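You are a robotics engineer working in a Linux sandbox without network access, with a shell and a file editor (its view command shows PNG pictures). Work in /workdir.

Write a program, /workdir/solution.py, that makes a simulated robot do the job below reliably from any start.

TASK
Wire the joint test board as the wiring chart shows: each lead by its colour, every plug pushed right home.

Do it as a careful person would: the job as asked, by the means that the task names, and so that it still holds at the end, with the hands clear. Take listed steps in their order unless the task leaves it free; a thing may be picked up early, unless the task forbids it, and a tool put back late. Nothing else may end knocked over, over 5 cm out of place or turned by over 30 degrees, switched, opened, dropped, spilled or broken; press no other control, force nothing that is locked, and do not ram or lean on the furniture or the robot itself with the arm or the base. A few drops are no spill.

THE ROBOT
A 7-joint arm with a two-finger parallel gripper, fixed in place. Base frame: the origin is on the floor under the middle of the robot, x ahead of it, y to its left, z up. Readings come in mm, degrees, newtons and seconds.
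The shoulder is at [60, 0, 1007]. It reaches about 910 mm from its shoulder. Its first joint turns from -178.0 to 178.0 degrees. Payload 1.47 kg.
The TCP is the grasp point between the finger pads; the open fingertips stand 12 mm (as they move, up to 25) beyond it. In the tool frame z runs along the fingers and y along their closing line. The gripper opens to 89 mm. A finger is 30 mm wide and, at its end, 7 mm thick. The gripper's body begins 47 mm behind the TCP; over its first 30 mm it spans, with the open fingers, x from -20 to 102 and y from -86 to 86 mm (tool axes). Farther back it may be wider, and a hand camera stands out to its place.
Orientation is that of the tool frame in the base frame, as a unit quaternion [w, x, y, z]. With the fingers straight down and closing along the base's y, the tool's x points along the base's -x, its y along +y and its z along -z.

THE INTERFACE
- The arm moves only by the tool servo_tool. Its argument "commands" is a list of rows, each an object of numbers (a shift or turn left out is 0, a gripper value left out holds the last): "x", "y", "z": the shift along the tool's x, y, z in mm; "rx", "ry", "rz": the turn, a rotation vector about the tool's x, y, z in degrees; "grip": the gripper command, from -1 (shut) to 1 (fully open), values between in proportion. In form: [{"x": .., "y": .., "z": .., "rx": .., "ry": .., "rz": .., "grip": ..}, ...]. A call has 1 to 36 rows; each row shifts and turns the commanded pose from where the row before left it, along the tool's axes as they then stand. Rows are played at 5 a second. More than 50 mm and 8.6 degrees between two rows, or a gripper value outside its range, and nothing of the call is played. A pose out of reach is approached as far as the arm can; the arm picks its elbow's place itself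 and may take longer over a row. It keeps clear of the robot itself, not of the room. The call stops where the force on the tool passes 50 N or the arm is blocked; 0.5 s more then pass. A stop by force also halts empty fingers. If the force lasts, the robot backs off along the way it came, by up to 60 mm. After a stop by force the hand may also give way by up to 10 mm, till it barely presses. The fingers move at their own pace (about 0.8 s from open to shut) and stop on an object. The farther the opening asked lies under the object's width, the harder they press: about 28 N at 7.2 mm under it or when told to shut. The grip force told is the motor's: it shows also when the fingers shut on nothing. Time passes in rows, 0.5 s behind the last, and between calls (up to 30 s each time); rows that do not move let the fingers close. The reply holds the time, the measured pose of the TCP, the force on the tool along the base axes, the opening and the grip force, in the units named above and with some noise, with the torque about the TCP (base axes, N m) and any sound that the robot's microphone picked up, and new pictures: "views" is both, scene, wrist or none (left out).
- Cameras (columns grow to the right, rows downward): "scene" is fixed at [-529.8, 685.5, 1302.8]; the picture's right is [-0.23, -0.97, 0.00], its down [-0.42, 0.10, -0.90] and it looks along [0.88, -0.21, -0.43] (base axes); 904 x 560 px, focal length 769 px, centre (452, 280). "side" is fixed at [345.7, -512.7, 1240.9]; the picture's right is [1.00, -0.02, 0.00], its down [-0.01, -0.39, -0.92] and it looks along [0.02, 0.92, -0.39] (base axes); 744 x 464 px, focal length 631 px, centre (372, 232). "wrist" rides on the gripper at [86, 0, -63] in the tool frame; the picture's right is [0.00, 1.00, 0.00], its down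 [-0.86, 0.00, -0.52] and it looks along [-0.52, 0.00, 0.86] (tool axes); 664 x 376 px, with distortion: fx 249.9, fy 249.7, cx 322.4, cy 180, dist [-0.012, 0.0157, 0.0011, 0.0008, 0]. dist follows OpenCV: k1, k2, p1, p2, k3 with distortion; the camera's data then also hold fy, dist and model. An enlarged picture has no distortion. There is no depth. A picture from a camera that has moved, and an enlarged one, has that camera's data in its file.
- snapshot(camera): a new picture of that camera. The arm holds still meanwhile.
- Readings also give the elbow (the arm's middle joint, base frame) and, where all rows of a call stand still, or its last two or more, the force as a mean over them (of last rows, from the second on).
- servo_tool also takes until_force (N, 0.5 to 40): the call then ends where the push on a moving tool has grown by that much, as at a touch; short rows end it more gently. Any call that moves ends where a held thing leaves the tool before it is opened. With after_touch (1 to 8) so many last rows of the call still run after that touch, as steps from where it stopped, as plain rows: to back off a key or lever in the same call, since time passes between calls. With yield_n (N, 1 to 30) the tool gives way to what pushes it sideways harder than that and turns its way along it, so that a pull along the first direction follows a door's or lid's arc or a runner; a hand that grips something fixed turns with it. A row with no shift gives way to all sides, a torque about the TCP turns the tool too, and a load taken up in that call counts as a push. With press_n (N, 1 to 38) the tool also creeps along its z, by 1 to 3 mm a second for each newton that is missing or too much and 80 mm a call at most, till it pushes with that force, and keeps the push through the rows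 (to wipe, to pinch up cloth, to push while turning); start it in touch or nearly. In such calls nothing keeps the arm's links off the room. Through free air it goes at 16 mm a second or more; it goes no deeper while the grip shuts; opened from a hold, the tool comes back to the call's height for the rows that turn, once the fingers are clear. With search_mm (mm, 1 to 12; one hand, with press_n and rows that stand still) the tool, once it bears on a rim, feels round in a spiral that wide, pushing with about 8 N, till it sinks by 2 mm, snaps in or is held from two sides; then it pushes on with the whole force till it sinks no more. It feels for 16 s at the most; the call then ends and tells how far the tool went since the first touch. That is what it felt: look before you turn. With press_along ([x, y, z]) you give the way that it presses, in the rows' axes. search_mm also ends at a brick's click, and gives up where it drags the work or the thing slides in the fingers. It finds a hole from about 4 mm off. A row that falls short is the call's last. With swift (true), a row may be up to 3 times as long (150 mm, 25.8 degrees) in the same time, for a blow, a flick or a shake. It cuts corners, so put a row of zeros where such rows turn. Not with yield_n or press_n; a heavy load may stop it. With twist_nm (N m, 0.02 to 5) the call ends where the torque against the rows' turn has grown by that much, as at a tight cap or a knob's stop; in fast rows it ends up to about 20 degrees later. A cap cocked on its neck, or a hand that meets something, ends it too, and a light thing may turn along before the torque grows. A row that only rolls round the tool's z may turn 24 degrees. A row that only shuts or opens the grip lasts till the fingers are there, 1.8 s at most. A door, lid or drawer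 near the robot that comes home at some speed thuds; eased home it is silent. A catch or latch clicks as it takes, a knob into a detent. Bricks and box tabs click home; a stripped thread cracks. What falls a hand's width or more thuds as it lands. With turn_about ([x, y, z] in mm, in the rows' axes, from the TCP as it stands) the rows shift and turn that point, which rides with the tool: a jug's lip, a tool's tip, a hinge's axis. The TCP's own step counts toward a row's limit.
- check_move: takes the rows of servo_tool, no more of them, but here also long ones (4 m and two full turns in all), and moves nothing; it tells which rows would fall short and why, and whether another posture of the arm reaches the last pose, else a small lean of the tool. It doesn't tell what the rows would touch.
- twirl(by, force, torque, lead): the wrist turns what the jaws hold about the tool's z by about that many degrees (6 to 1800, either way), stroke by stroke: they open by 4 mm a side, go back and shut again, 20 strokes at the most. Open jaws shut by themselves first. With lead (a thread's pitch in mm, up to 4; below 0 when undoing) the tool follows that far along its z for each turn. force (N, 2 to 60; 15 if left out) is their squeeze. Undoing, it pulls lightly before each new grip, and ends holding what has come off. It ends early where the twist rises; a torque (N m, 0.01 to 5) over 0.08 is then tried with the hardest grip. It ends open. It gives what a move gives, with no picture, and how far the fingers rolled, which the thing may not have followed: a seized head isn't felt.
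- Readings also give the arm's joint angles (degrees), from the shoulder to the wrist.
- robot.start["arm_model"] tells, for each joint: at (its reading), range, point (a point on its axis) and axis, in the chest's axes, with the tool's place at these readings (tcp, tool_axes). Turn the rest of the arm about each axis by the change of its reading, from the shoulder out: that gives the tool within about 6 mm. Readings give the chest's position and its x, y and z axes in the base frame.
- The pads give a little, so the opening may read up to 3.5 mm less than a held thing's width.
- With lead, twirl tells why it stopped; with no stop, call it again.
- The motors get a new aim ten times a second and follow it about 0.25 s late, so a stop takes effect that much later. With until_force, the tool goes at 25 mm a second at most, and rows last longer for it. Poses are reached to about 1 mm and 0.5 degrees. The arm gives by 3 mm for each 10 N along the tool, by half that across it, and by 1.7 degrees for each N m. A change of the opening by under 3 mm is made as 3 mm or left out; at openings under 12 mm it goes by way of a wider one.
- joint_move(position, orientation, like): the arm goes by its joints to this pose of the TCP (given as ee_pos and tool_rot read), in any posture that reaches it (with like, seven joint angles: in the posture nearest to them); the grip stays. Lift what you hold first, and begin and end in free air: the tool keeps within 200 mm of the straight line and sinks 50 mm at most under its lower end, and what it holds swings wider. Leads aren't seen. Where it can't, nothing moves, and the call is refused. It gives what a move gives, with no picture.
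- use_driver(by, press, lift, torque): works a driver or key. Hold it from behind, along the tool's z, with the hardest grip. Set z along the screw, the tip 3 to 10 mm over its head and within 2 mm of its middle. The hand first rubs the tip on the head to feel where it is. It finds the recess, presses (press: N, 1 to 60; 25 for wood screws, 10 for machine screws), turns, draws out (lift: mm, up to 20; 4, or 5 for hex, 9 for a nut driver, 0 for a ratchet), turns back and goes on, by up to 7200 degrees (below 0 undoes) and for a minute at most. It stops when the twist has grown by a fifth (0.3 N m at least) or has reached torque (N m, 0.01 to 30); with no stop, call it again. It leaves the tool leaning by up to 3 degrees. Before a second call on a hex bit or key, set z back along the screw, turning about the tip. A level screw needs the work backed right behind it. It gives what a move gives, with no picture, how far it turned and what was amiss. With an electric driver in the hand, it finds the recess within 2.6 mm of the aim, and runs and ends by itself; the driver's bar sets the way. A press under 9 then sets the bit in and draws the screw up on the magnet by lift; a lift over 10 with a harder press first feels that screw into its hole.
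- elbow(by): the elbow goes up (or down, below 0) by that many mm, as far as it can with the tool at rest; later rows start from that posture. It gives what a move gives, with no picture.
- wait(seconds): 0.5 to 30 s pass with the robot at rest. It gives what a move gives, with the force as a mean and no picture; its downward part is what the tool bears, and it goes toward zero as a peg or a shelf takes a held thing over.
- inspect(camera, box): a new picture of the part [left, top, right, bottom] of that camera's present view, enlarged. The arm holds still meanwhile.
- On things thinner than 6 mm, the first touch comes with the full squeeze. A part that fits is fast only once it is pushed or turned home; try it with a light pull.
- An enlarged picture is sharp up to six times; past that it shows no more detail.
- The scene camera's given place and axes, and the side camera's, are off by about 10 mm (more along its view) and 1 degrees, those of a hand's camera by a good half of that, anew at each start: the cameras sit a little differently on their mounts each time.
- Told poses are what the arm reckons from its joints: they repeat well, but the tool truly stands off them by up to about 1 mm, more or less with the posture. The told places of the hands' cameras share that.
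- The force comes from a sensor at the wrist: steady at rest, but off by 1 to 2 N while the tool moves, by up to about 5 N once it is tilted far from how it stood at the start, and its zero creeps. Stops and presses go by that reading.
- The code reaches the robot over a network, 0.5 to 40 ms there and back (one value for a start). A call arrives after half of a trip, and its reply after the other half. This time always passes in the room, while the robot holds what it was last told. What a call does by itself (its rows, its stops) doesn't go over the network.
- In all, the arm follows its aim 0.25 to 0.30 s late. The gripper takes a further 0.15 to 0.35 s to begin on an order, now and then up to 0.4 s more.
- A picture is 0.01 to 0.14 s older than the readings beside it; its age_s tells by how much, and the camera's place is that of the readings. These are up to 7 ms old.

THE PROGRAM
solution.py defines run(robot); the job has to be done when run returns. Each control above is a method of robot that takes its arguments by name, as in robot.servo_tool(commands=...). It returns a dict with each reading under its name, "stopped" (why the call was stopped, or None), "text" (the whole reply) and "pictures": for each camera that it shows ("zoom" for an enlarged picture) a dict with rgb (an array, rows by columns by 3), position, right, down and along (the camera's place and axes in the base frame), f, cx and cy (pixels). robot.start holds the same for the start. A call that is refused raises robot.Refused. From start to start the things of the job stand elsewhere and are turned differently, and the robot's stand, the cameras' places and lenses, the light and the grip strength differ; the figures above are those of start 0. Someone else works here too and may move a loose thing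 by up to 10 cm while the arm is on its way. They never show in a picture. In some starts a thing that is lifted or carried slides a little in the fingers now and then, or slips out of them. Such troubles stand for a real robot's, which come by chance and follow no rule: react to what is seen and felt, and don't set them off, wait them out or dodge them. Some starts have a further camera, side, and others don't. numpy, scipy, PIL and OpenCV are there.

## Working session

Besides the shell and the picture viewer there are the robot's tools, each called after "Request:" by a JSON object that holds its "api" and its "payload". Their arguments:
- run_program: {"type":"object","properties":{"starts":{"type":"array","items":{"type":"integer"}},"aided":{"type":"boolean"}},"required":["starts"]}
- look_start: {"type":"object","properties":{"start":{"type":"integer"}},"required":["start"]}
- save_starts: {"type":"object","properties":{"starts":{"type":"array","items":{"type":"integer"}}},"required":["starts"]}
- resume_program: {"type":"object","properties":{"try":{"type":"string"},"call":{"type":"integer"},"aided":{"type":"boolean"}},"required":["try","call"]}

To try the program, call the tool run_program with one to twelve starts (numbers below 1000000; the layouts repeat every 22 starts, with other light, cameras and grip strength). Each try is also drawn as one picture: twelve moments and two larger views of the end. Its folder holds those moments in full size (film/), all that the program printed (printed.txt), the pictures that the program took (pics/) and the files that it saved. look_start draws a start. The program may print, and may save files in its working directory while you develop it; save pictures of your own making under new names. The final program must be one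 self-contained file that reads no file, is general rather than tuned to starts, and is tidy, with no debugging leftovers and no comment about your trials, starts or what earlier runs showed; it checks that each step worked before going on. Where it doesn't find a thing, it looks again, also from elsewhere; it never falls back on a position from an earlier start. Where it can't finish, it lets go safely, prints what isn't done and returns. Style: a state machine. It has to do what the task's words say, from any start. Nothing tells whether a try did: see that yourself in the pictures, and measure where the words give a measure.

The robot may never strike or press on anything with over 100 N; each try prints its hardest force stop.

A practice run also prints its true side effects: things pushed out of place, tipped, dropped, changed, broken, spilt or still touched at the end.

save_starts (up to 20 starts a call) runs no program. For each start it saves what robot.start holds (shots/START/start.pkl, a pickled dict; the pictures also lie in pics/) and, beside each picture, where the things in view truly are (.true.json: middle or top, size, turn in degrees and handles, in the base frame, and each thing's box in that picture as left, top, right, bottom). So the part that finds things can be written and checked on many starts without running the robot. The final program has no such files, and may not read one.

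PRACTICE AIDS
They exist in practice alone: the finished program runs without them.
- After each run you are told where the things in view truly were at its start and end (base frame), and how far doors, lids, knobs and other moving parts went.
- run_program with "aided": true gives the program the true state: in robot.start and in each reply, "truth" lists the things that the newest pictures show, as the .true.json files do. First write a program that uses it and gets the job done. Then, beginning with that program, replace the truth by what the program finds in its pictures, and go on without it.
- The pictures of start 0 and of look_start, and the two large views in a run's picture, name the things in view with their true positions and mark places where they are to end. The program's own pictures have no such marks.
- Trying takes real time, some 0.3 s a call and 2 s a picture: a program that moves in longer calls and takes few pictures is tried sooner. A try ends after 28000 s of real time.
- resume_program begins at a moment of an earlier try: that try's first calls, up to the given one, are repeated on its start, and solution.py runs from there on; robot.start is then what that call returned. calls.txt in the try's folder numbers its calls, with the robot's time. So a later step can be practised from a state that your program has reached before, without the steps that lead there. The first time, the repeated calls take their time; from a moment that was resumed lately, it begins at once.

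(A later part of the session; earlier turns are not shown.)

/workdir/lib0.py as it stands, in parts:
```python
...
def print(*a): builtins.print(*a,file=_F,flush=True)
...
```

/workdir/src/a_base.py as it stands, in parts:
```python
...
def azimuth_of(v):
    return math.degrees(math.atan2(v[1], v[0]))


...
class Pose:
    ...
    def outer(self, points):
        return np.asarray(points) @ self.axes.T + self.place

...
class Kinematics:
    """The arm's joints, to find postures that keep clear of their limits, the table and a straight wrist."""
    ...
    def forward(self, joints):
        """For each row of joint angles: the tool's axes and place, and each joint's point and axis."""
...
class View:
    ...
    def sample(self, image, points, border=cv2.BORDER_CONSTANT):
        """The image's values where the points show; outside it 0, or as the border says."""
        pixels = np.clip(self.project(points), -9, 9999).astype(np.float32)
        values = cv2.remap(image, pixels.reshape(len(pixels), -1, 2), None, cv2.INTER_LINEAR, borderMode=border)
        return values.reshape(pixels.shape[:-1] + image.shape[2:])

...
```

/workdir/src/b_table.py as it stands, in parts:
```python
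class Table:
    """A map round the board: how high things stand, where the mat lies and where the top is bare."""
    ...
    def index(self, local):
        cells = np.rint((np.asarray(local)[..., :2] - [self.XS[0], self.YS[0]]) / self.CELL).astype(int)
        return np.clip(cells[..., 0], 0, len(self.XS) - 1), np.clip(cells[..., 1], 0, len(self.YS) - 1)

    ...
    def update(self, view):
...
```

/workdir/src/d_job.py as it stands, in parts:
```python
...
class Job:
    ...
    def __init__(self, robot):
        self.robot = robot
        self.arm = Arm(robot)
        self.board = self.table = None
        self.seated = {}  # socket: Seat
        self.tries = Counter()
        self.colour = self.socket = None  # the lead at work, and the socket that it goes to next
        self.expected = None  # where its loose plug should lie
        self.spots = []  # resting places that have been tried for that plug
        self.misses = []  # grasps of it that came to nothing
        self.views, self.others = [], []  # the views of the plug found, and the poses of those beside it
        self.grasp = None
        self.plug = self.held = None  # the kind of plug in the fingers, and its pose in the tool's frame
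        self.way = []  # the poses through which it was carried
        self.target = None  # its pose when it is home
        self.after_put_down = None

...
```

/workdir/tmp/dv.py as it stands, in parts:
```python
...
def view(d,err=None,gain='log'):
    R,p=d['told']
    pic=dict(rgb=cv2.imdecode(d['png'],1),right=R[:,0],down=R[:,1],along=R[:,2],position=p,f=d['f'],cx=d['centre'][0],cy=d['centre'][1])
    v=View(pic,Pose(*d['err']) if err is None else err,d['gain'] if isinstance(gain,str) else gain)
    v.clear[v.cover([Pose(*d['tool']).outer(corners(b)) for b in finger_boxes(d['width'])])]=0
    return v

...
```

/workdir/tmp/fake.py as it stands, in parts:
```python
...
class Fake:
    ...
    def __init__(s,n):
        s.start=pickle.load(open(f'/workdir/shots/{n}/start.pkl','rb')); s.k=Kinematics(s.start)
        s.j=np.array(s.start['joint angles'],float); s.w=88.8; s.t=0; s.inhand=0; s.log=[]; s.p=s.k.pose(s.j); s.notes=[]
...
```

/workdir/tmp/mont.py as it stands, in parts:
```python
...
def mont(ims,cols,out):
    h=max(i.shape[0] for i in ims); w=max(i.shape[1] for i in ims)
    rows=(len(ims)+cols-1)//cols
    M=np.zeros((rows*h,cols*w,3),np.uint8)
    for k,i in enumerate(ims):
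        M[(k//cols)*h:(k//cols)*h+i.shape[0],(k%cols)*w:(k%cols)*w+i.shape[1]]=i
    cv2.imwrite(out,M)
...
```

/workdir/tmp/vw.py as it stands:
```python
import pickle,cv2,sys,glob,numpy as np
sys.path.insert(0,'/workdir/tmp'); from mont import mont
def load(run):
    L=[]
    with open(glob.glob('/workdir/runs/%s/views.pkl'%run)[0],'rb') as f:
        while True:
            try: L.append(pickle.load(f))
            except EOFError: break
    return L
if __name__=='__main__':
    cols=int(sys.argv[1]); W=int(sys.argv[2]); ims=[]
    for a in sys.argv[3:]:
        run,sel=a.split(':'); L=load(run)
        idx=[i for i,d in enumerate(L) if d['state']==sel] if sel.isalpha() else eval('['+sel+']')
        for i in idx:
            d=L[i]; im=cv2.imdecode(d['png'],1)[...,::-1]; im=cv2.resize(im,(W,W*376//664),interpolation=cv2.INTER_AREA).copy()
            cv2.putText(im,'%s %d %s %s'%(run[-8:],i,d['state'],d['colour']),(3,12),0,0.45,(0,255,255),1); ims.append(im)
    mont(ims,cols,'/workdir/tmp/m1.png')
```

View /workdir/tmp/m1.png

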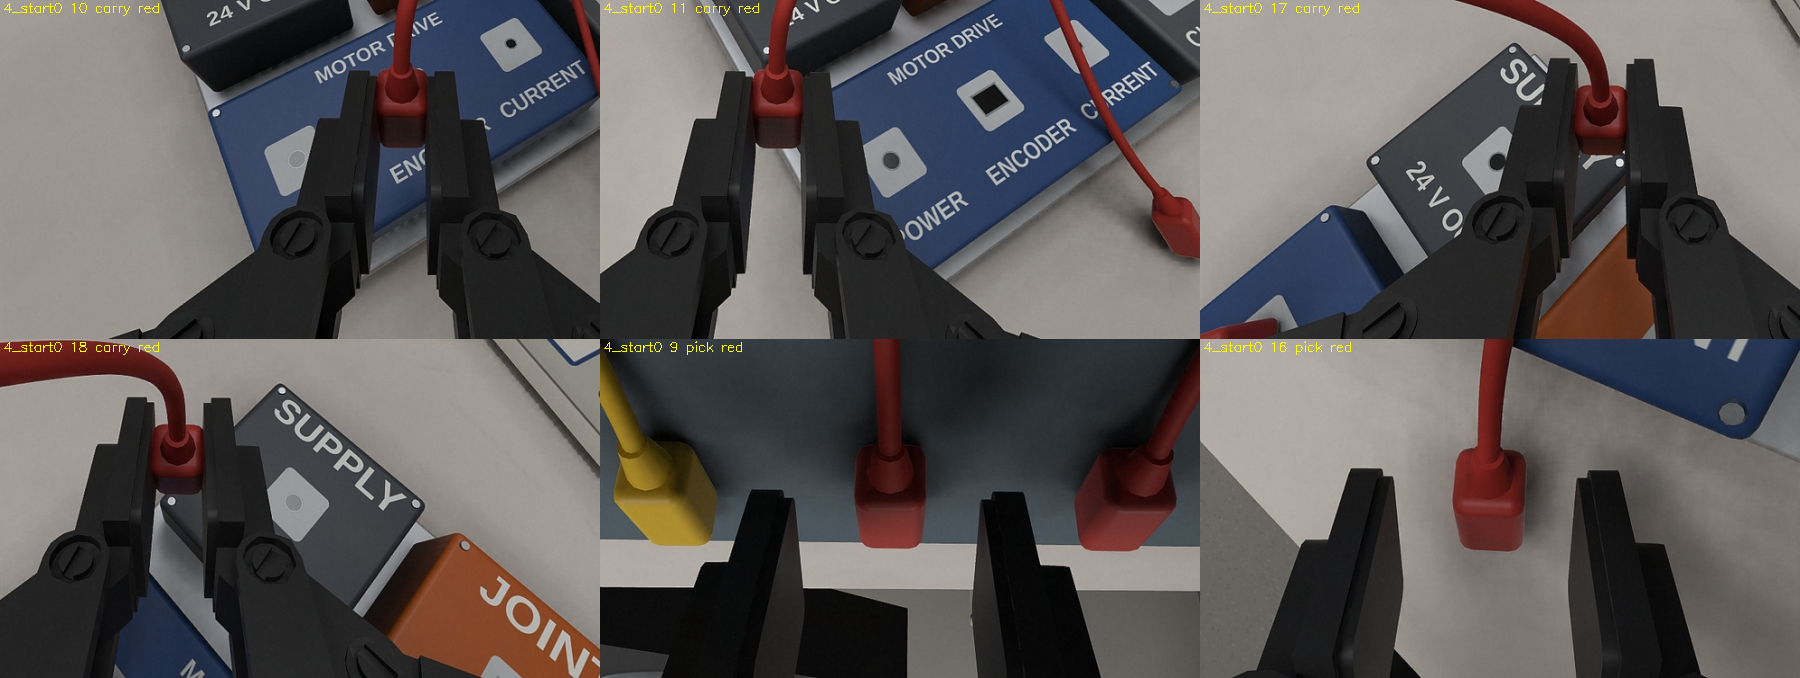

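```bash
cd /workdir; cat > tmp/sh.sh <<'E'
#!/bin/bash
# sh.sh RUN T0 T1 [WIDTH] [SKIP-REGEX]
awk -v a=$2 -v b=$3 '{ if ($1=="##") t=$NF; else if ($1 ~ /^#[0-9]/ && $2!="REFUSED") t=($3 ~ /^OFF/ ? $4 : $3); if (t+0>=a && t+0<=b) print }' /workdir/runs/$1/dbg.txt | grep -Ev "${5:-^XXX}" | sed 's/^ *//; s/, /,/g; s/\.0\b//g' | cut -c1-${4:-170}
E
chmod +x tmp/sh.sh; tmp/sh.sh 014_start2 204 290 190 "look [0-9]|grip|fit_nearby"; echo ......; tmp/sh.sh 014_start2 560 690 170 "look [0-9]|grip|fit_nearby"
```

```text
## map_table red 24 V OUT 204.4
#134 leg 206.4 [173,-63,277] az111 t18 J [48,2,-4,111,10,51,-31] F1 w 0  [([-106,-51,59],-52,4),([-134,-114,17],-29,54)]
#135 leg 207.9 [268,-118,310] az78 t20 J [36,-10,0,119,0,50,0] F0 w 0  [([-106,-51,59],-52,4),([-134,-114,17],-29,54)]
## choose red 24 V OUT 208.9
## find red 24 V OUT 208.9
#138 leg 211.1 [-9,-118,231] az121 t20 J [62,-3,4,125,8,39,-18] F1 w 0  [([-106,-51,59],-52,4),([-134,-114,17],-29,54)]
#141 leg 213.8 [-198,-232,231] az121 t20 J [89,-3,4,125,-7,39,18] F1 w 0  [([-106,-51,59],-52,4),([-134,-114,17],-29,54)]
> find_plugs ['0.85 [-135,-113,13] az-8 lean37 roll-101','0.70 [-108,-52,60] az-97 lean85 roll2']
> plan_grasp cost 15 w14 [-135,-113,13] az-8 lean37 roll-21 theta 28 depth 0
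## pick red 24 V OUT 214.9
#145 leg 220.2 [-180,-200,235] az82 t16 J [86,1,5,118,-12,46,58] F1 w 32  [([-106,-51,59],-52,4),([-134,-114,17],-29,54)]
#146 leg 221.8 [-162,-168,237] az43 t14 J [86,6,4,110,-17,53,97] F1 w 32  [([-106,-51,59],-52,4),([-134,-114,17],-29,54)]
#147 leg 223.3 [-144,-137,238] az5 t10 J [87,12,1,103,-22,59,136] F1 w 32  [([-106,-51,59],-52,4),([-134,-114,17],-29,54)]
#149 move 226.2 [-145,-136,88] az5 t10 J [86,23,0,113,-28,39,145] F1 w 32  [([-106,-51,59],-52,4),([-130,-113,15],-27,65)]
> plan_grasp cost 37 w14 [-133,-112,11] az-6 lean23 roll-31 theta 28 depth -1.5
> look_closer True views 1
#151 move 227.9 [-144,-136,108] az5 t10 J [86,21,0,112,-27,42,144] F1 w 32  [([-106,-51,59],-52,4),([-132,-114,17],-26,57)]
#152 leg 229.5 [-134,-142,94] az4 t7 J [113,32,-35,101,14,57,111] F0 w 32  [([-106,-51,59],-52,3),([-128,-110,12],7,81)]
#153 REFUSED joint_move it found no way there; nothing moved [157.  55. -75. 127.  82.  33.  65.]
#155 move 232.1 [-123,-149,80] az7 t-1 J [125,21,-42,134,5,4,117] F0 w 32  [([-106,-51,59],-52,3),([-127,-111,11],39,90)]
#156 move 233.3 [-125,-134,52] az7 t-1 J [116,26,-33,132,8,0,115] F0 w 32  [([-106,-51,59],-52,3),([-128,-111,11],38,90)]
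> plan_grasp None
> look_closer False views 1
#159 move 237 [-116,-181,160] az7 t-1 J [175,7,-93,138,-18,16,133] F0 w 32  [([-106,-51,59],-52,3),([-129,-113,12],-31,82)]
## choose red 24 V OUT 237
## find red 24 V OUT 237
#160 leg 238.6 [-97,-169,238] az4 t6 J [172,13,-93,118,0,51,119] F1 w 32  [([-106,-51,59],-52,3),([-129,-113,12],-31,82)]
#161 leg 240.1 [-147,-194,239] az47 t12 J [144,-8,-55,126,-26,41,102] F1 w 32  [([-106,-51,59],-52,3),([-129,-113,12],-31,82)]
#162 leg 241.7 [-177,-207,237] az84 t18 J [120,-3,-30,123,-13,40,58] F0 w 32  [([-106,-51,59],-52,3),([-129,-113,12],-31,82)]
#163 leg OFF27 243.2 [-207,-219,237] az121 t20 J [120,0,-27,121,-7,40,18] F1 w 32  [([-106,-51,59],-52,3),([-129,-113,12],-31,82)]
#166 leg OFF36 246.1 [-19,-106,237] az121 t20 J [103,-1,-36,121,6,40,-17] F1 w 32  [([-106,-51,59],-52,3),([-129,-113,12],-31,82)]
> find_plugs ['0.91 [-131,-111,10] az-30 lean4 roll-7','0.80 [-107,-52,60] az11 lean80 roll21']
> plan_grasp None
## unplug red 24 V OUT 247.2
#170 leg 251.4 [-54,-110,239] az98 t17 J [104,7,-26,111,-24,55,32] F1 w 32  [([-106,-51,59],-52,3),([-129,-113,12],-31,82)]
#171 leg 253 [-90,-115,240] az77 t38 J [99,9,-10,113,-53,59,75] F2 w 32  [([-106,-51,59],-52,3),([-129,-113,12],-31,82)]
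#172 leg 254.7 [-124,-119,230] az75 t62 J [90,6,2,125,-86,50,121] F1 w 32  [([-106,-51,59],-52,3),([-129,-113,12],-31,82)]
#174 move 257.4 [-124,-119,100] az75 t62 J [90,22,3,124,-100,51,142] F1 w 32  [([-106,-51,59],-52,3),([-128,-113,11],-7,87)]
#175 move 260.4 [-109,-68,73] az75 t62 J [86,30,0,117,-105,47,144] F4 w 32  [([-106,-50,59],-52,1),([-129,-113,11],-70,79)]
#177 move 263 [-110,-68,74] az75 t61 J [86,29,1,117,-105,46,142] F3 w 14 ['stops so far: 1,the hardest at 50 N','stopped in row 4: the force on the tool passed its limit at 50 N (the reading
> resting_place [-270,-32,0]
#178 leg 264.1 [-110,-69,130] az75 t61 J [84,22,2,119,-100,45,135] F1 w 14 ['heard: pop','stops so far: 1,the hardest at 50 N'] [([-105,-51,115],-57,1),([-132,-112,15],-67,60)]
#179 leg 265.8 [-110,-68,138] az65 t37 J [85,27,2,102,-51,54,91] F1 w 14 ['stops so far: 1,the hardest at 50 N'] [([-97,-54,110],-64,26),([-131,-112,15],-66,59)]
#180 leg 267.4 [-110,-68,125] az75 t10 J [76,27,1,99,-10,47,49] F1 w 14 ['stops so far: 1,the hardest at 50 N'] [([-109,-66,92],-54,51),([-129,-111,15],-57,61)]
## lay_tail red POWER 268.4
> resting_place [-270,-32,0]
#182 move 276.5 [-110,-47,301] az75 t9 J [72,21,4,78,-4,70,43] F1 w 14 ['stops so far: 1,the hardest at 50 N'] [([-112,-44,268],-54,52),([-124,-103,41],120,24)]
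#183 move 279.8 [-109,-37,370] az76 t9 J [70,25,5,62,-2,81,41] F1 w 14 ['stops so far: 1,the hardest at 50 N'] [([-113,-34,337],-54,53),([-129,-87,103],98,23)]
#184 move 284 [-345,-52,369] az10 t-15 J [92,32,-2,64,1,48,117] F1 w 14 ['stops so far: 1,the hardest at 50 N'] [([-361,-38,344],-120,81),([-381,-84,113],92,25)]
......
#349 move 561 [-178,-45,363] az62 t-2 J [76,51,4,19,4,103,58] F1 w 15.6 ['out of reach,approached as far as the arm can: row 4 (row 4: the arm is stretched; short by 11 m
#350 move 562.2 [-169,-23,350] az62 t3 J [76,48,4,27,0,96,57] F1 w 15.6 ['out of reach,approached as far as the arm can: row 3 (row 3: the arm is stretched; short by 12 m
## carry red POWER 562.2
#351 leg 564.3 [-132,-38,275] az41 t42 J [88,30,2,75,-45,77,103] F1 w 15.6 ['stops so far: 1,the hardest at 50 N'] [([-118,-28,251],-102,20),([-155,1,24],14,30)]
#352 leg 565.9 [-98,-54,201] az58 t69 J [90,23,2,110,-87,64,134] F2 w 15.6 ['stops so far: 1,the hardest at 50 N'] [([-83,-33,188],-88,9),([-148,7,17],51,53)]
#353 leg 567.5 [-61,-70,126] az90 t62 J [77,16,-2,127,-131,32,149] F0 w 15.6 ['stops so far: 1,the hardest at 50 N'] [([-59,-45,110],-57,8),([-150,11,11],39,80)]
#356 leg 569.7 [-151,-70,126] az90 t62 J [83,23,3,118,-116,36,139] F1 w 15.6 ['stops so far: 1,the hardest at 50 N'] [([-149,-45,110],-57,8),([-154,0,9],-4,90)]
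> sight_socket shift [ 2.6 -0.9  0. ] swing 0
## insert red POWER 570.7
#359 move 572.3 [-103,-71,96] az90 t62 J [78,23,2,123,-127,36,149] F0 w 15.6 ['stops so far: 1,the hardest at 50 N'] [([-100,-46,79],-57,7),([-150,-6,9],-158,90)]
> fit_held 0.79 theta 25 from 28 tip moved [2.3 0.7 2.9]
#361 move 575.2 [-105,-77,83] az90 t64 J [79,24,3,124,-130,42,153] F0 w 15.6 ['stops so far: 1,the hardest at 50 N'] [([-102,-51,68],-57,8),([-150,-6,9],-134,90)]
#362 press 592.4 [-104,-72,76] az88 t65 J [78,26,6,124,-129,44,154] F7 w 14.8 ['the tool went since the first touch: [3.1,2.8,-7.1]','stops so far: 1,the hardest at 50 N'
#363 press 593.8 [-104,-72,68] az88 t66 J [78,28,6,123,-130,47,155] F29 w 13.6 ['stops so far: 1,the hardest at 50 N'] [([-98,-37,59],-64,56),([-148,-8,9],60,88)]
#364 move 595.5 [-101,-76,77] az90 t63 J [76,25,6,124,-130,40,152] F0 w 12.4 ['stops so far: 1,the hardest at 50 N'] [([-97,-40,66],-57,53),([-149,-10,12],61,79)]
> fit_held 0.72 theta 29 from 25 tip moved [ 2.3 -1.6  2.4]
#366 move 598.9 [-102,-77,84] az90 t61 J [75,24,6,124,-128,38,150] F1 w 12 ['stops so far: 1,the hardest at 50 N'] [([-99,-42,71],-56,50),([-149,-11,13],62,71)]
#367 press 616.9 [-104,-83,69] az87 t64 J [75,27,10,125,-126,46,150] F15 w 2.8 ['the tool went since the first touch: [-5.5,-4.6,-3.7]','stops so far: 1,the hardest at 50
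#368 move 618.8 [-102,-74,90] az91 t60 J [71,23,9,123,-128,37,147] F1 w 3.2 ['stops so far: 1,the hardest at 50 N'] [([-83,-43,82],-91,78),([-145,-17,10],49,86)]
## dropped red POWER 618.8
#370 move 622.2 [-100,-162,159] az90 t60 J [74,2,13,139,-114,35,139] F1 w 32 ['stops so far: 1,the hardest at 50 N'] [([-67,-131,151],-93,79),([-146,-31,21],56,39)]
## choose red POWER 622.2
## find red POWER 622.2
#371 leg 623.3 [-100,-162,231] az91 t61 J [72,-8,12,139,-102,30,125] F0 w 32 ['stops so far: 1,the hardest at 50 N'] [([-67,-131,223],-94,79),([-145,-39,24],54,19)]
#372 leg 624.8 [-126,-167,237] az88 t47 J [76,-3,16,130,-66,42,88] F0 w 32 ['stops so far: 1,the hardest at 50 N'] [([-88,-143,232],-119,92),([-147,-41,24],54,16)]
#373 leg 626.2 [-151,-171,238] az98 t30 J [76,1,16,120,-39,46,56] F0 w 32 ['stops so far: 1,the hardest at 50 N'] [([-115,-147,228],-116,91),([-155,-53,18],105,49)]
#374 leg 627.7 [-175,-175,231] az116 t20 J [72,2,16,119,-8,40,18] F1 w 32 ['stops so far: 1,the hardest at 50 N'] [([-150,-145,210],-77,80),([-160,-55,16],98,67)]
#377 leg 630.2 [23,-79,230] az116 t20 J [56,2,6,119,7,40,-18] F1 w 32 ['stops so far: 1,the hardest at 50 N'] [([47,-50,209],-77,80),([-143,-49,24],139,21)]
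> find_plugs ['0.69 [-158,-54,9] az-162 lean-39 roll-20']
> plan_grasp None
#380 leg 633.4 [247,-65,230] az69 t20 J [45,3,-5,118,-6,40,17] F1 w 32 ['stops so far: 1,the hardest at 50 N'] [([285,-62,209],-124,80),([175,-16,15],25,66)]
#383 leg 635.9 [452,-141,230] az70 t20 J [30,3,-14,118,8,40,-18] F0 w 32 ['stops so far: 1,the hardest at 50 N'] [([491,-139,209],-122,80),([361,-49,25],53,60)]
> find_plugs []
#386 leg 638.5 [321,-182,230] az83 t20 J [26,-15,0,137,8,39,-21] F0 w 32 ['stops so far: 1,the hardest at 50 N'] [([358,-170,209],-109,80),([339,-63,23],93,77)]
#389 leg 641.2 [104,-156,230] az83 t20 J [55,-15,2,137,-8,39,21] F0 w 32 ['stops so far: 1,the hardest at 50 N'] [([140,-144,209],-108,79),([53,-190,-49],57,34)]
> find_plugs []
#392 leg 644.1 [123,-114,230] az107 t20 J [52,-7,0,129,8,39,-19] F1 w 32 ['stops so far: 1,the hardest at 50 N'] [([152,-90,209],-84,79),([131,-165,-49],152,23)]
#395 leg 646.6 [-88,-179,230] az107 t20 J [76,-7,3,130,-7,38,19] F0 w 32 ['stops so far: 1,the hardest at 50 N'] [([-60,-154,209],-84,79),([-97,-158,-57],108,17)]
> find_plugs []
#398 leg 650.5 [354,-55,230] az60 t20 J [29,10,1,110,-6,41,16] F0 w 32 ['stops so far: 1,the hardest at 50 N'] [([392,-59,209],-130,79),([403,-194,-2],23,61)]
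#401 leg 653 [544,-167,230] az60 t20 J [6,9,1,110,6,41,-15] F1 w 32 ['stops so far: 1,the hardest at 50 N'] [([582,-171,209],-130,79),([639,-207,-37],95,44)]
> find_plugs []
#404 leg 656.4 [362,15,230] az82 t20 J [30,23,0,92,5,46,-13] F0 w 32 ['stops so far: 1,the hardest at 50 N'] [([399,26,209],-108,79),([346,-97,18],35,88)]
#407 leg 658.9 [143,47,231] az82 t20 J [49,23,3,92,-6,46,14] F0 w 32 ['stops so far: 1,the hardest at 50 N'] [([180,57,210],-108,79),([174,135,13],102,78)]
> find_plugs []
#410 leg 662.4 [120,56,230] az103 t20 J [50,25,1,89,4,46,-12] F0 w 32 ['stops so far: 1,the hardest at 50 N'] [([150,78,208],-87,78),([172,135,12],105,83)]
#413 leg 664.9 [-95,8,231] az103 t20 J [71,25,1,89,-6,47,14] F0 w 32 ['stops so far: 1,the hardest at 50 N'] [([-65,30,209],-87,78),([-117,106,17],110,64)]
> find_plugs []
## choose red POWER 665.9
## find grey DRIVE ENCODER 665.9
#416 leg 667.7 [271,-37,230] az68 t20 J [38,9,1,111,-6,40,16] F1 w 32 ['stops so far: 1,the hardest at 50 N'] [([278,-89,17],-25,90),([298,-81,17],-39,90)]
#419 leg 671 [474,-117,230] az68 t20 J [20,9,-6,111,8,41,-17] F1 w 32 ['stops so far: 1,the hardest at 50 N'] [([278,-89,17],-25,90),([298,-81,17],-39,90)]
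> find_plugs ['0.59 [272,-90,11] az91 lean16 roll-138']
> plan_grasp cost 32 w14 [272,-90,11] az91 lean16 roll-18 theta 28 depth 1.5
## pick grey DRIVE ENCODER 672
#423 leg 677.8 [291,-67,237] az96 t-10 J [29,34,1,65,10,98,-26] F1 w 32 ['stops so far: 1,the hardest at 50 N'] [([278,-89,17],-25,90),([298,-81,17],-40,90)]
#425 move 680.8 [293,-68,81] az96 t-11 J [29,40,2,81,10,77,-30] F1 w 32 ['stops so far: 1,the hardest at 50 N'] [([278,-89,17],-25,90),([298,-81,17],-40,90)]
> look_closer False views 3
#428 move 684.8 [318,-45,195] az96 t-11 J [27,44,2,56,9,98,-28] F1 w 32 ['stops so far: 1,the hardest at 50 N'] [([278,-89,17],-25,90),([298,-81,17],-40,90)]
## choose grey DRIVE ENCODER 684.8
## find grey DRIVE ENCODER 684.8
#429 leg 685.7 [319,-45,238] az96 t-10 J [27,44,3,49,9,104,-26] F1 w 32 ['stops so far: 1,the hardest at 50 N'] [([278,-89,17],-25,90),([298,-81,17],-40,90)]
#430 leg 687.5 [343,-114,234] az88 t3 J [25,11,0,102,9,67,-25] F1 w 32 ['stops so far: 1,the hardest at 50 N'] [([278,-89,17],-25,90),([298,-81,17],-40,90)]
#431 leg 688.9 [367,-182,238] az77 t20 J [23,-12,-2,133,8,40,-20] F1 w 32 ['stops so far: 1,the hardest at 50 N'] [([278,-89,17],-25,90),([298,-81,17],-40,90)]
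```

```bash
cd /workdir/tmp; python3 - <<'E'
from dv import *
ims=[]
for n in (0,2,12,15,18,21):
    L=load('014_start%d'%n); d=[d for d in L if d['state']=='map_table'][0]; b=Pose(*d['board']); e=Pose(*d['err']); t=Table(b)
    for x in (L[0],d):
        v=view(x,e,d['gain']); t.update(v)
    rect=v.sample(np.clip(v.rgb,0,255),b.outer(t.cells)).astype(np.uint8)[...,::-1]
    m=(np.dstack([t.bare,t.mat,t.blocks>0])*255).astype(np.uint8)
    im=(0.7*rect+0.3*m).astype(np.uint8).transpose(1,0,2)[::-1].copy()[60:440,60:620]
    cv2.putText(im,str(n),(5,15),0,0.6,(0,255,255),2); ims.append(im)
mont(ims,3,'m1.png')
E
for n in 0 2 12 15 18 21; do echo $n $(grep resting_place ../runs/014_start$n/dbg.txt | sed 's/.*place//; s/, 0\]/]/; s/, /,/' | head -8 | tr -d '\n'); done
```

```text
0 [22,-154]
2 [-268,-82] [-270,-32] [-270,-32] [-256,18] [-256,18] [-228,60] [-228,60] [-312,-58]
12 [22,-154] [76,-154] [-72,-198] [274,-60] [262,22]
15 [-270,-62] [-266,-10] [-266,-10] [-230,60] [82,-148] [130,-154] [268,-98] [274,-48]
18 [22,-154]
21 [22,-154]
```

View /workdir/tmp/m1.png

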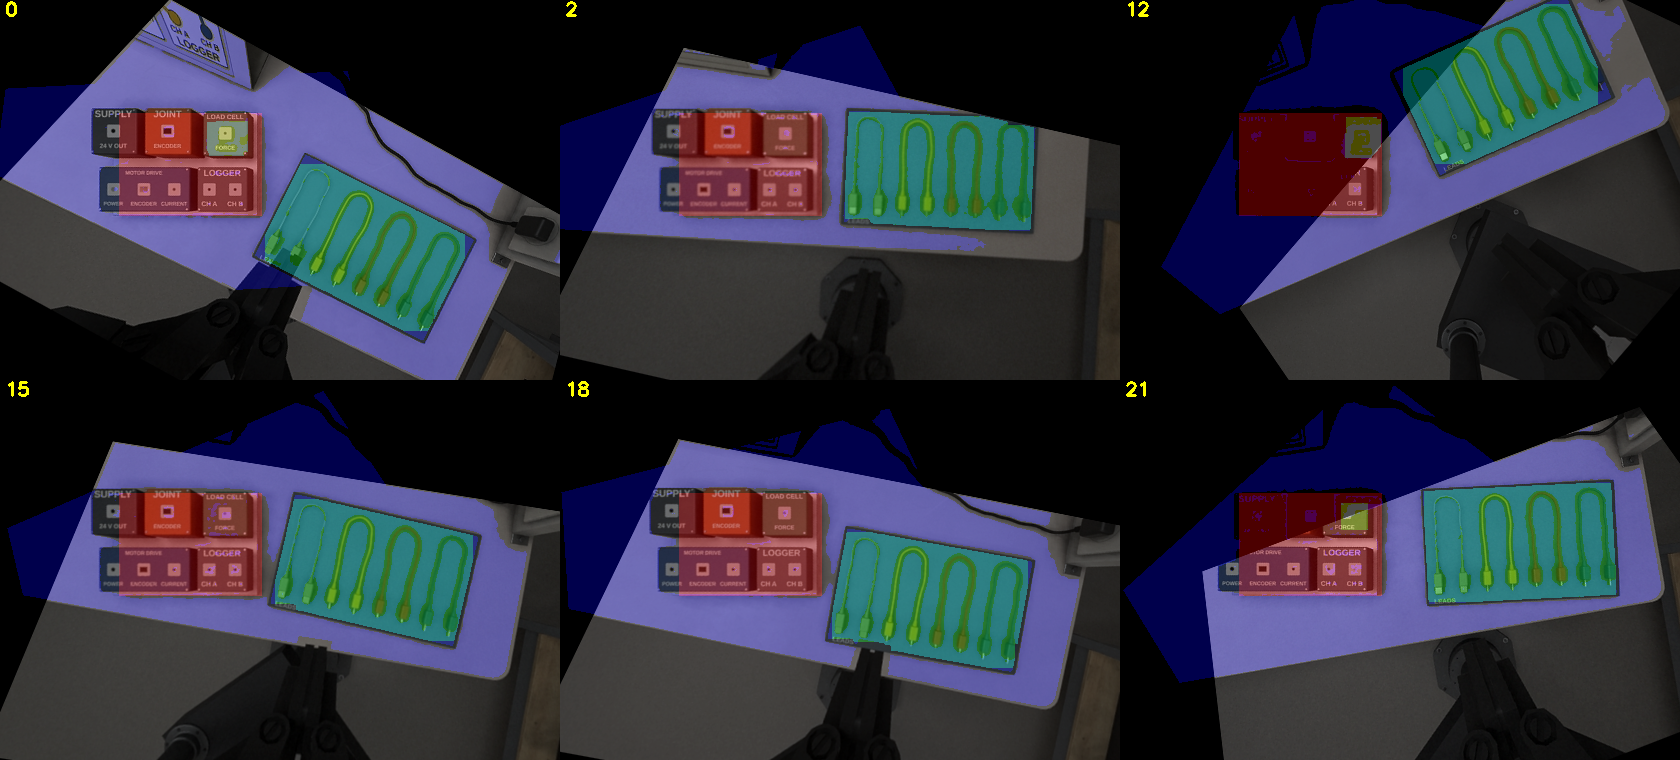

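```bash
cd /workdir/tmp; cat > sm.py <<'E'
import re,sys
# one line per carry: sm.py RUN [T0 T1]
for r in sys.argv[1].split(','):
    t0,t1=(map(float,sys.argv[2:4]) if len(sys.argv)>3 else (0,1e9)); out=[]; t=0; print('==',r)
    def flush():
        global out
        if out and t0<=t<=t1: print(' '.join(out)[:330])
        out=[]
    last=''
    for l in open(f'/workdir/runs/{r}/dbg.txt'):
        l=l.strip().replace(', ',',')
        if l.startswith('## '):
            p=l.split(); st=p[1]
            if st in('find','check'): flush(); t=float(p[-1]); out=['%.0f %s %s'%(t,p[2][:3],'CHECK' if st=='check' else p[3][:4]+(p[4] if p[3]=='CH' else ''))]
            if st in('put_down','dropped','unplug','survey','fetch'): out.append(st.upper())
            if st=='carry' and any('spot' in o for o in out):
                m=re.findall(r'\(\[(-?\d+),(-?\d+),(-?\d+)\],[^,]*,(\d+)\)',last)
                if m: out.append('land(%s,%s,%s)t%s'%min(m,key=lambda x:int(x[2])))
        elif l.startswith('> find_plugs'): out.append('F['+';'.join(re.sub(r' az.* lean(-?\d+).*',r'L\1',x) for x in re.findall(r"'(.*?)'",l)[:2])+']')
        elif l.startswith('> plan_grasp'): g='None' if 'None' in l else re.sub(r'.*cost (\d+) w(\d+).*theta (\d+) depth (\S+)',r'c\1 th\3 d\4',l)
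        elif l.startswith('> look_closer'): out.append('+'+l[-1] if 'True' in l else 'LOST('+g+')')
        elif l.startswith('> resting_place'): out.append('spot'+l.split()[-1].replace(',0]',']'))
        elif l.startswith('> sight_socket'): out.append('S:'+re.sub(r' +',' ',l[15:]).replace('shift ','').replace(' 0. ]',']').replace('swing ','sw'))
        elif l.startswith('> fit_held'): out.append('H'+re.sub(r'> fit_held (\S+) theta (\S+).*',r'\1/\2',l))
        elif l.startswith('> looks_home') and 'False' in l: out.append('doubt:'+l.split()[2])
        elif l.startswith('#'):
            last=l
            if ' press ' in l: out.append('SNAP' if 'snap' in l else 'nosnap')
            elif 'REFUSED' in l: out.append('REF')
            elif 'force on the tool passed' in l: out.append('FORCE')
            elif 'out of reach' in l: out.append('short')
            elif 'heard' in l: out.append('<'+re.search(r"heard: ([^']*)",l).group(1)+'>')
            if ' grip ' in l and out and out[-1][0]=='+': out.append('(%s w%s)'%(g,re.search(r' w (\S+)',l).group(1)))
    flush()
E
python3 sm.py 014_start12,014_start15
```

```text
== 014_start12
SURVEY
42 red POWE F[1.00 [475,125,16]L0;1.00 [432,105,16]L0] +3 +4 (c4 th28 d0.0 w14.1) spot[22,-154] land(-8,-155,18)t51 S:[0.3 1.5] sw0 H0.99/28 SNAP
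118 red 24 REF F[0.90 [-20,-132,13]L33] +3 +4 (c3 th28 d6.0 w14.1) S:None PUT_DOWN SURVEY
192 red 24 F[0.90 [-22,-129,13]L35] +3 +4 (c5 th28 d6.0 w14.1) S:None PUT_DOWN SURVEY
266 red 24 F[0.91 [-32,-113,14]L26] +3 +4 (c28 th28 d3.0 w19.2)
289 red 24 REF F[0.92 [-33,-113,14]L27] +3 +4 (c30 th34 d1.5 w14.4) S:[-0. 1.2] sw0 H0.97/35 nosnap SNAP
347 gre DRIV F[0.89 [305,47,17]L0;0.83 [261,28,18]L-5] +3 +4 (c4 th28 d1.5 w16.0) spot[76,-154] land(106,-118,12)t79 S:[0.2 1.4] sw0 H0.77/26 nosnap SNAP
429 gre JOIN REF REF REF F[0.84 [-38,-160,15]L23] +3 +4 (c11 th28 d6.0 w14.1) S:None PUT_DOWN SURVEY
516 gre JOIN F[0.84 [-62,-131,20]L38] +3 +4 (c19 th28 d6.0 w14.1) S:None PUT_DOWN SURVEY
592 gre JOIN F[0.85 [-63,-128,19]L38] +3 +4 (c15 th28 d6.0 w16.0) S:[0.2 1.1] sw0 H0.87/28 SNAP
636 yel CURR F[0.99 [384,83,17]L-0;0.99 [340,63,17]L-0] +3 +4 (c5 th28 d-0.0 w14.1) spot[-72,-198] land(-74,-187,15)t61 S:[0.1 0.9] sw30 H0.97/28 SNAP
711 yel CHA REF REF REF F[0.97 [-158,-193,8]L-3;0.92 [3,-50,60]L-90] +3 +4 (c11 th20 d0.0 w14.1) REF S:[0.9 0.8] sw0 H0.98/20 nosnap SNAP
766 blu CHB REF F[0.99 [555,158,17]L1;0.95 [512,139,15]L2] +3 +4 (c5 th28 d-0.0 w14.4) spot[274,-60] land(281,-72,14)t65 S:None PUT_DOWN SURVEY
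867 blu CHB F[0.90 [501,130,16]L2;0.87 [526,135,20]L21] +3 +4 (c18 th28 d1.5 w14.1) spot[262,22] land(257,-3,24)t60 S:None PUT_DOWN SURVEY
== 014_start15
SURVEY
38 red POWE F[0.96 [374,-123,17]L0;0.96 [420,-134,16]L0] +3 +4 (c3 th28 d1.5 w13.9) spot[-270,-62] land(-212,-82,14)t66 REF S:[1.5 2.1] sw0 H0.98/27 SNAP short
106 red 24 REF REF REF REF REF F[0.90 [-171,-76,13]L-37;0.63 [-108,-50,62]L-57] UNPLUG REF <pop> spot[-266,-10] spot[-266,-10] land(-229,-40,13)t69 REF REF S:None PUT_DOWN SURVEY
230 red POWE F[0.89 [-248,-10,10]L31] +3 +4 (c0 th28 d6.0 w13.9) spot[-230,60] land(-213,47,17)t60 S:[1.7 2.] sw0 H0.97/21 SNAP short
295 red 24 REF REF F[0.91 [-190,33,14]L29] +3 LOST(c19 th28 d6.0)
318 red 24 F[0.91 [-205,28,11]L30] +3 +4 (c4 th28 d6.0 w14.5) S:[2.9 0.1] sw-60 H0.99/29 SNAP
363 gre DRIV F[0.86 [242,-94,17]L2;0.87 [195,-83,20]L-14] +3 +4 (c4 th28 d1.5 w16.5) spot[82,-148] land(68,-116,21)t55 S:[0.9 1.4] sw0 H0.78/26 SNAP short
429 gre JOIN REF F[0.80 [62,-110,20]L39] +3 +4 (c28 th28 d-0.0 w13.9) S:[-1.7 1.3] sw90 H0.82/23 nosnap nosnap H0.78/25 SNAP
490 yel CURR F[0.96 [288,-105,17]L1;0.96 [336,-116,16]L1] +3 +4 (c4 th28 d1.5 w13.9) spot[130,-154] land(111,-174,14)t54 S:[1.7 1.] sw-15 H0.99/24 SNAP short
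557 yel CHA REF REF F[0.89 [89,-140,16]L36] +3 +4 (c10 th28 d6.0 w13.9) REF S:[1.8 0.7] sw-15 H0.98/22 SNAP short
598 blu CHB REF <pop> F[0.95 [519,-158,16]L2;0.95 [472,-148,15]L2] +3 +4 (c5 th28 d1.5 w14.5) spot[268,-98] land(253,-104,26)t54 S:None PUT_DOWN SURVEY
694 blu CHB F[0.95 [476,-145,17]L10;0.61 [536,-57,15]L8] +3 +4 (c5 th28 d6.0 w13.9) spot[274,-48] land(280,-33,23)t63 S:None PUT_DOWN SURVEY
790 blu CHB F[0.94 [481,-142,15]L3;0.90 [446,-25,16]L0] +3 +4 (c9 th28 d-0.0 w13.9) spot[222,-172] land(232,-108,22)t64 S:[-1.9 0.5] sw75 H0.94/26 H0.95/26 H0.93/26 H0.96/25 PUT_DOWN
892 blu CHB F[0.95 [401,-62,16]L-1;0.93 [482,-136,19]L1] +3 +4 (c10 th28 d-0.0 w13.9) spot[266,4] land(273,-12,17)t90 S:[-1.6 0.9] sw60 H0.95/25 nosnap nosnap H0.96/25 nosnap nosnap H0.95/24 SNAP
1000 blu FORC F[0.97 [211,4,16]L-7] +3 +4 (c26 th16 d1.5 w13.9) S:None PUT_DOWN SURVEY <thud>
1073 blu FORC F[0.93 [213,-3,17]L-7] +3 +1 +1 (c34 th11 d-1.5 w13.9) S:None PUT_DOWN SURVEY
1149 blu FORC F[0.83 [172,16,9]L12;0.58 [105,-52,50]L-7] +3 LOST(c7 th28 d3.0)
1171 blu FORC F[0.85 [173,16,9]L11] +3 LOST(c22 th28 d1.5)
1194 blu FORC F[0.85 [173,16,9]L11;0.84 [110,-51,55]L89] +3 +4 (c21 th20 d0.0 w13.9) S:None PUT_DOWN SURVEY
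```

```bash
cd /workdir/tmp; cat > t21.py <<'E'
from dv import *
import re
rows=[]
for n in (0,2,12,15,18,21):
    k=Kinematics(pickle.load(open(f'/workdir/shots/{n}/start.pkl','rb'))); prev=None
    def w(J):
        a,p,P,A=k.forward(np.array([J],float)); v=P[0,5]-k.shoulder; f=p[0]-a[0][:,2]*170-k.shoulder
        return np.r_[np.hypot(*v[:2]),v[2],azimuth_of(v),np.hypot(*f[:2]),f[2],J[3]].round()
    for l in open(f'/workdir/runs/014_start{n}/dbg.txt'):
        m=re.search(r' J (\[.*?\])',l)
        if m:
            J=eval(m.group(1)); kind='body' if "robot's body" in l else 'other:'+re.search(r'row \d+: ([^;]*)',l).group(1) if 'out of reach' in l else 'leg' if ' leg' in l else 'ok'
            rows.append((kind,w(J),w(prev) if prev else None,n)); prev=J
        elif 'REFUSED' in l:
            m=re.search(r'\[(.*)\]',l)
            if m: rows.append(('REF',w([float(x) for x in m.group(1).split()]),w(prev),n,l[l.index('joint_move')+11:][:28]))
from collections import Counter
print(Counter(r[0] for r in rows))
for r in rows:
    if r[0]=='body': print('body',r[3],r[1])
seen=set()
for r in rows:
    if r[0]=='REF' and tuple(r[2]) not in seen: seen.add(tuple(r[2])); print('REF',r[3],'from',r[2],'to',r[1],r[4])
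L=sorted([r for r in rows if r[0]=='leg'],key=lambda r:np.hypot(r[1][0],min(r[1][1],0)*0))[:8]
for r in L: print('leg to',r[3],r[1])
L=sorted([r for r in rows if r[0]=='leg' and r[2] is not None and r[2][1]<-60],key=lambda r:r[2][0])[:8]
for r in L: print('leg from',r[3],r[2])
E
python3 t21.py 2>&1 | head -70; python3 - <<'E'
import pickle
s=pickle.load(open('/workdir/shots/0/start.pkl','rb')); print(s['text'][:900])
E
```

```text
Counter({'leg': 1368, 'ok': 1002, 'REF': 36, 'body': 6, 'other:the arm is stretched': 5})
body 0 [298.  -7. 123. 342. -96. 149.]
body 15 [307.  20. 124. 363. -69. 147.]
body 15 [303.  -6. 124. 356. -95. 148.]
body 15 [ 278.   -6.  115.  325. -101.  153.]
body 15 [293.  -7. 120. 334. -99. 150.]
body 15 [ 249. -163.  118.  297. -117.  149.]
REF 0 from [298.  -7. 123. 342. -96. 149.] to [282.  96. 125. 349.  26. 149.] it found no way there; nothi
REF 2 from [426.  69.  82. 494.  16. 120.] to [394.  42.  91. 447.  -2. 128.] it found no way there; nothi
REF 2 from [498.  82.  85. 567.   2. 101.] to [401.   6.  93. 467. -30. 127.] it found no way there; nothi
REF 12 from [577. 102. 123. 636.  37.  74.] to [466. 203. 119. 540. 128. 100.] it found no way there; nothi
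REF 12 from [513.  98. 116. 577.  15.  96.] to [509. 193. 117. 576. 115.  89.] it found no way there; nothi
REF 12 from [527. 109. 124. 581.  40.  91.] to [467. 183. 122. 528. 103. 102.] it found no way there; nothi
REF 12 from [325.  35. 117. 384. -54. 143.] to [310. 118. 117. 388.  45. 142.] it found no way there; nothi
REF 12 from [396. 181.  92. 494. 135. 119.] to [396. 181. 118. 494. 135. 119.] it found no way there; nothi
REF 12 from [254. 182.  76. 351. 134. 146.] to [254. 182. 113. 351. 134. 146.] it found no way there; nothi
REF 12 from [535. 117. 106. 590.  26.  88.] to [374.  13. 114. 416. -73. 133.] it found no way there; nothi
REF 12 from [ 447.  -22.  127.  472. -108.  116.] to [432. 101. 128. 471.  27. 117.] it found no way there; nothi
REF 15 from [306.  38. 106. 362. -54. 147.] to [373.  33. 114. 434. -55. 133.] it found no way there; nothi
REF 15 from [307.  20. 124. 363. -69. 147.] to [308.  95. 130. 377.  24. 144.] it found no way there; nothi
REF 15 from [423. 181.  95. 520. 133. 113.] to [423. 180. 118. 521. 134. 113.] it found no way there; nothi
REF 15 from [336. 176.  95. 432. 128. 132.] to [336. 176. 124. 432. 128. 132.] it found no way there; nothi
REF 15 from [347. 164. 111. 424.  92. 131.] to [292. 126. 118. 371.  53. 145.] it found no way there; nothi
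REF 15 from [505. 178. 102. 570.  94.  92.] to [434.  91. 113. 495.   7. 117.] it found no way there; nothi
REF 15 from [306.  37. 106. 362. -55. 147.] to [373.  33. 114. 434. -55. 133.] it found no way there; nothi
REF 15 from [303.  -6. 124. 356. -95. 148.] to [292.  96. 126. 364.  24. 147.] it found no way there; nothi
REF 15 from [250. 110. 114. 327.  36. 154.] to [245. 142. 127. 312.  66. 152.] it found no way there; nothi
REF 15 from [293.  -7. 120. 334. -99. 150.] to [263. 103. 121. 333.  32. 152.] it found no way there; nothi
REF 15 from [224. -79. 109. 278. -48. 161.] to [323. -79. 116. 347. -49. 142.] it found no way there; nothi
REF 15 from [ 249. -163.  118.  297. -117.  149.] to [283. -12. 119. 292.  30. 152.] it found no way there; nothi
REF 21 from [495.  80.  85. 581.  25. 102.] to [457.  77.  94. 536.  34. 112.] it found no way there; nothi
REF 21 from [498.  85.  85. 585.  32. 101.] to [461.  77.  94. 540.  33. 111.] it found no way there; nothi
REF 21 from [501.  85.  86. 587.  29. 100.] to [461.  77.  94. 540.  33. 111.] it found no way there; nothi
REF 21 from [501.  85.  86. 586.  28. 100.] to [461.  77.  94. 540.  33. 111.] it found no way there; nothi
REF 21 from [502.  83.  85. 588.  29. 100.] to [466.  76.  95. 545.  35. 110.] it found no way there; nothi
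REF 21 from [504.  88.  86. 592.  34.  99.] to [470.  75.  95. 549.  34. 109.] it found no way there; nothi
leg to 12 [105. 257.  73. 203. 211. 153.]
leg to 12 [105. 257.  72. 203. 211. 153.]
leg to 12 [105. 257.  73. 203. 211. 153.]
leg to 12 [105. 257.  72. 203. 211. 153.]
leg to 12 [105. 257.  73. 203. 211. 153.]
leg to 12 [105. 257.  72. 203. 211. 153.]
leg to 15 [144. 195.  73. 236. 139. 160.]
leg to 15 [145. 194.  87. 238. 138. 160.]
leg from 15 [ 249. -163.  118.  297. -117.  149.]
time_s: 0.0
ee_pos: [455.6, -82.1, 1038.9]
tool_rot: [0.0, -0.001, 1.0, 0.0]
wrist_force: [0.0, 0.0, 0.0]
wrist_torque: [0.0, 0.0, 0.0]
width: 88.8
grip_force: 0.1
joint angles: [-40.3, -16.3, 25.0, 120.2, 7.1, 74.7, 162.0]
elbow: [46.8, 40.1, 1301.9]
chest position: [0.1, 0.1, 1007.1]
chest axes: [[1.0, 0.0004, 0.0], [-0.0004, 1.0, 0.0], [0.0, 0.0, 1.0]]
```

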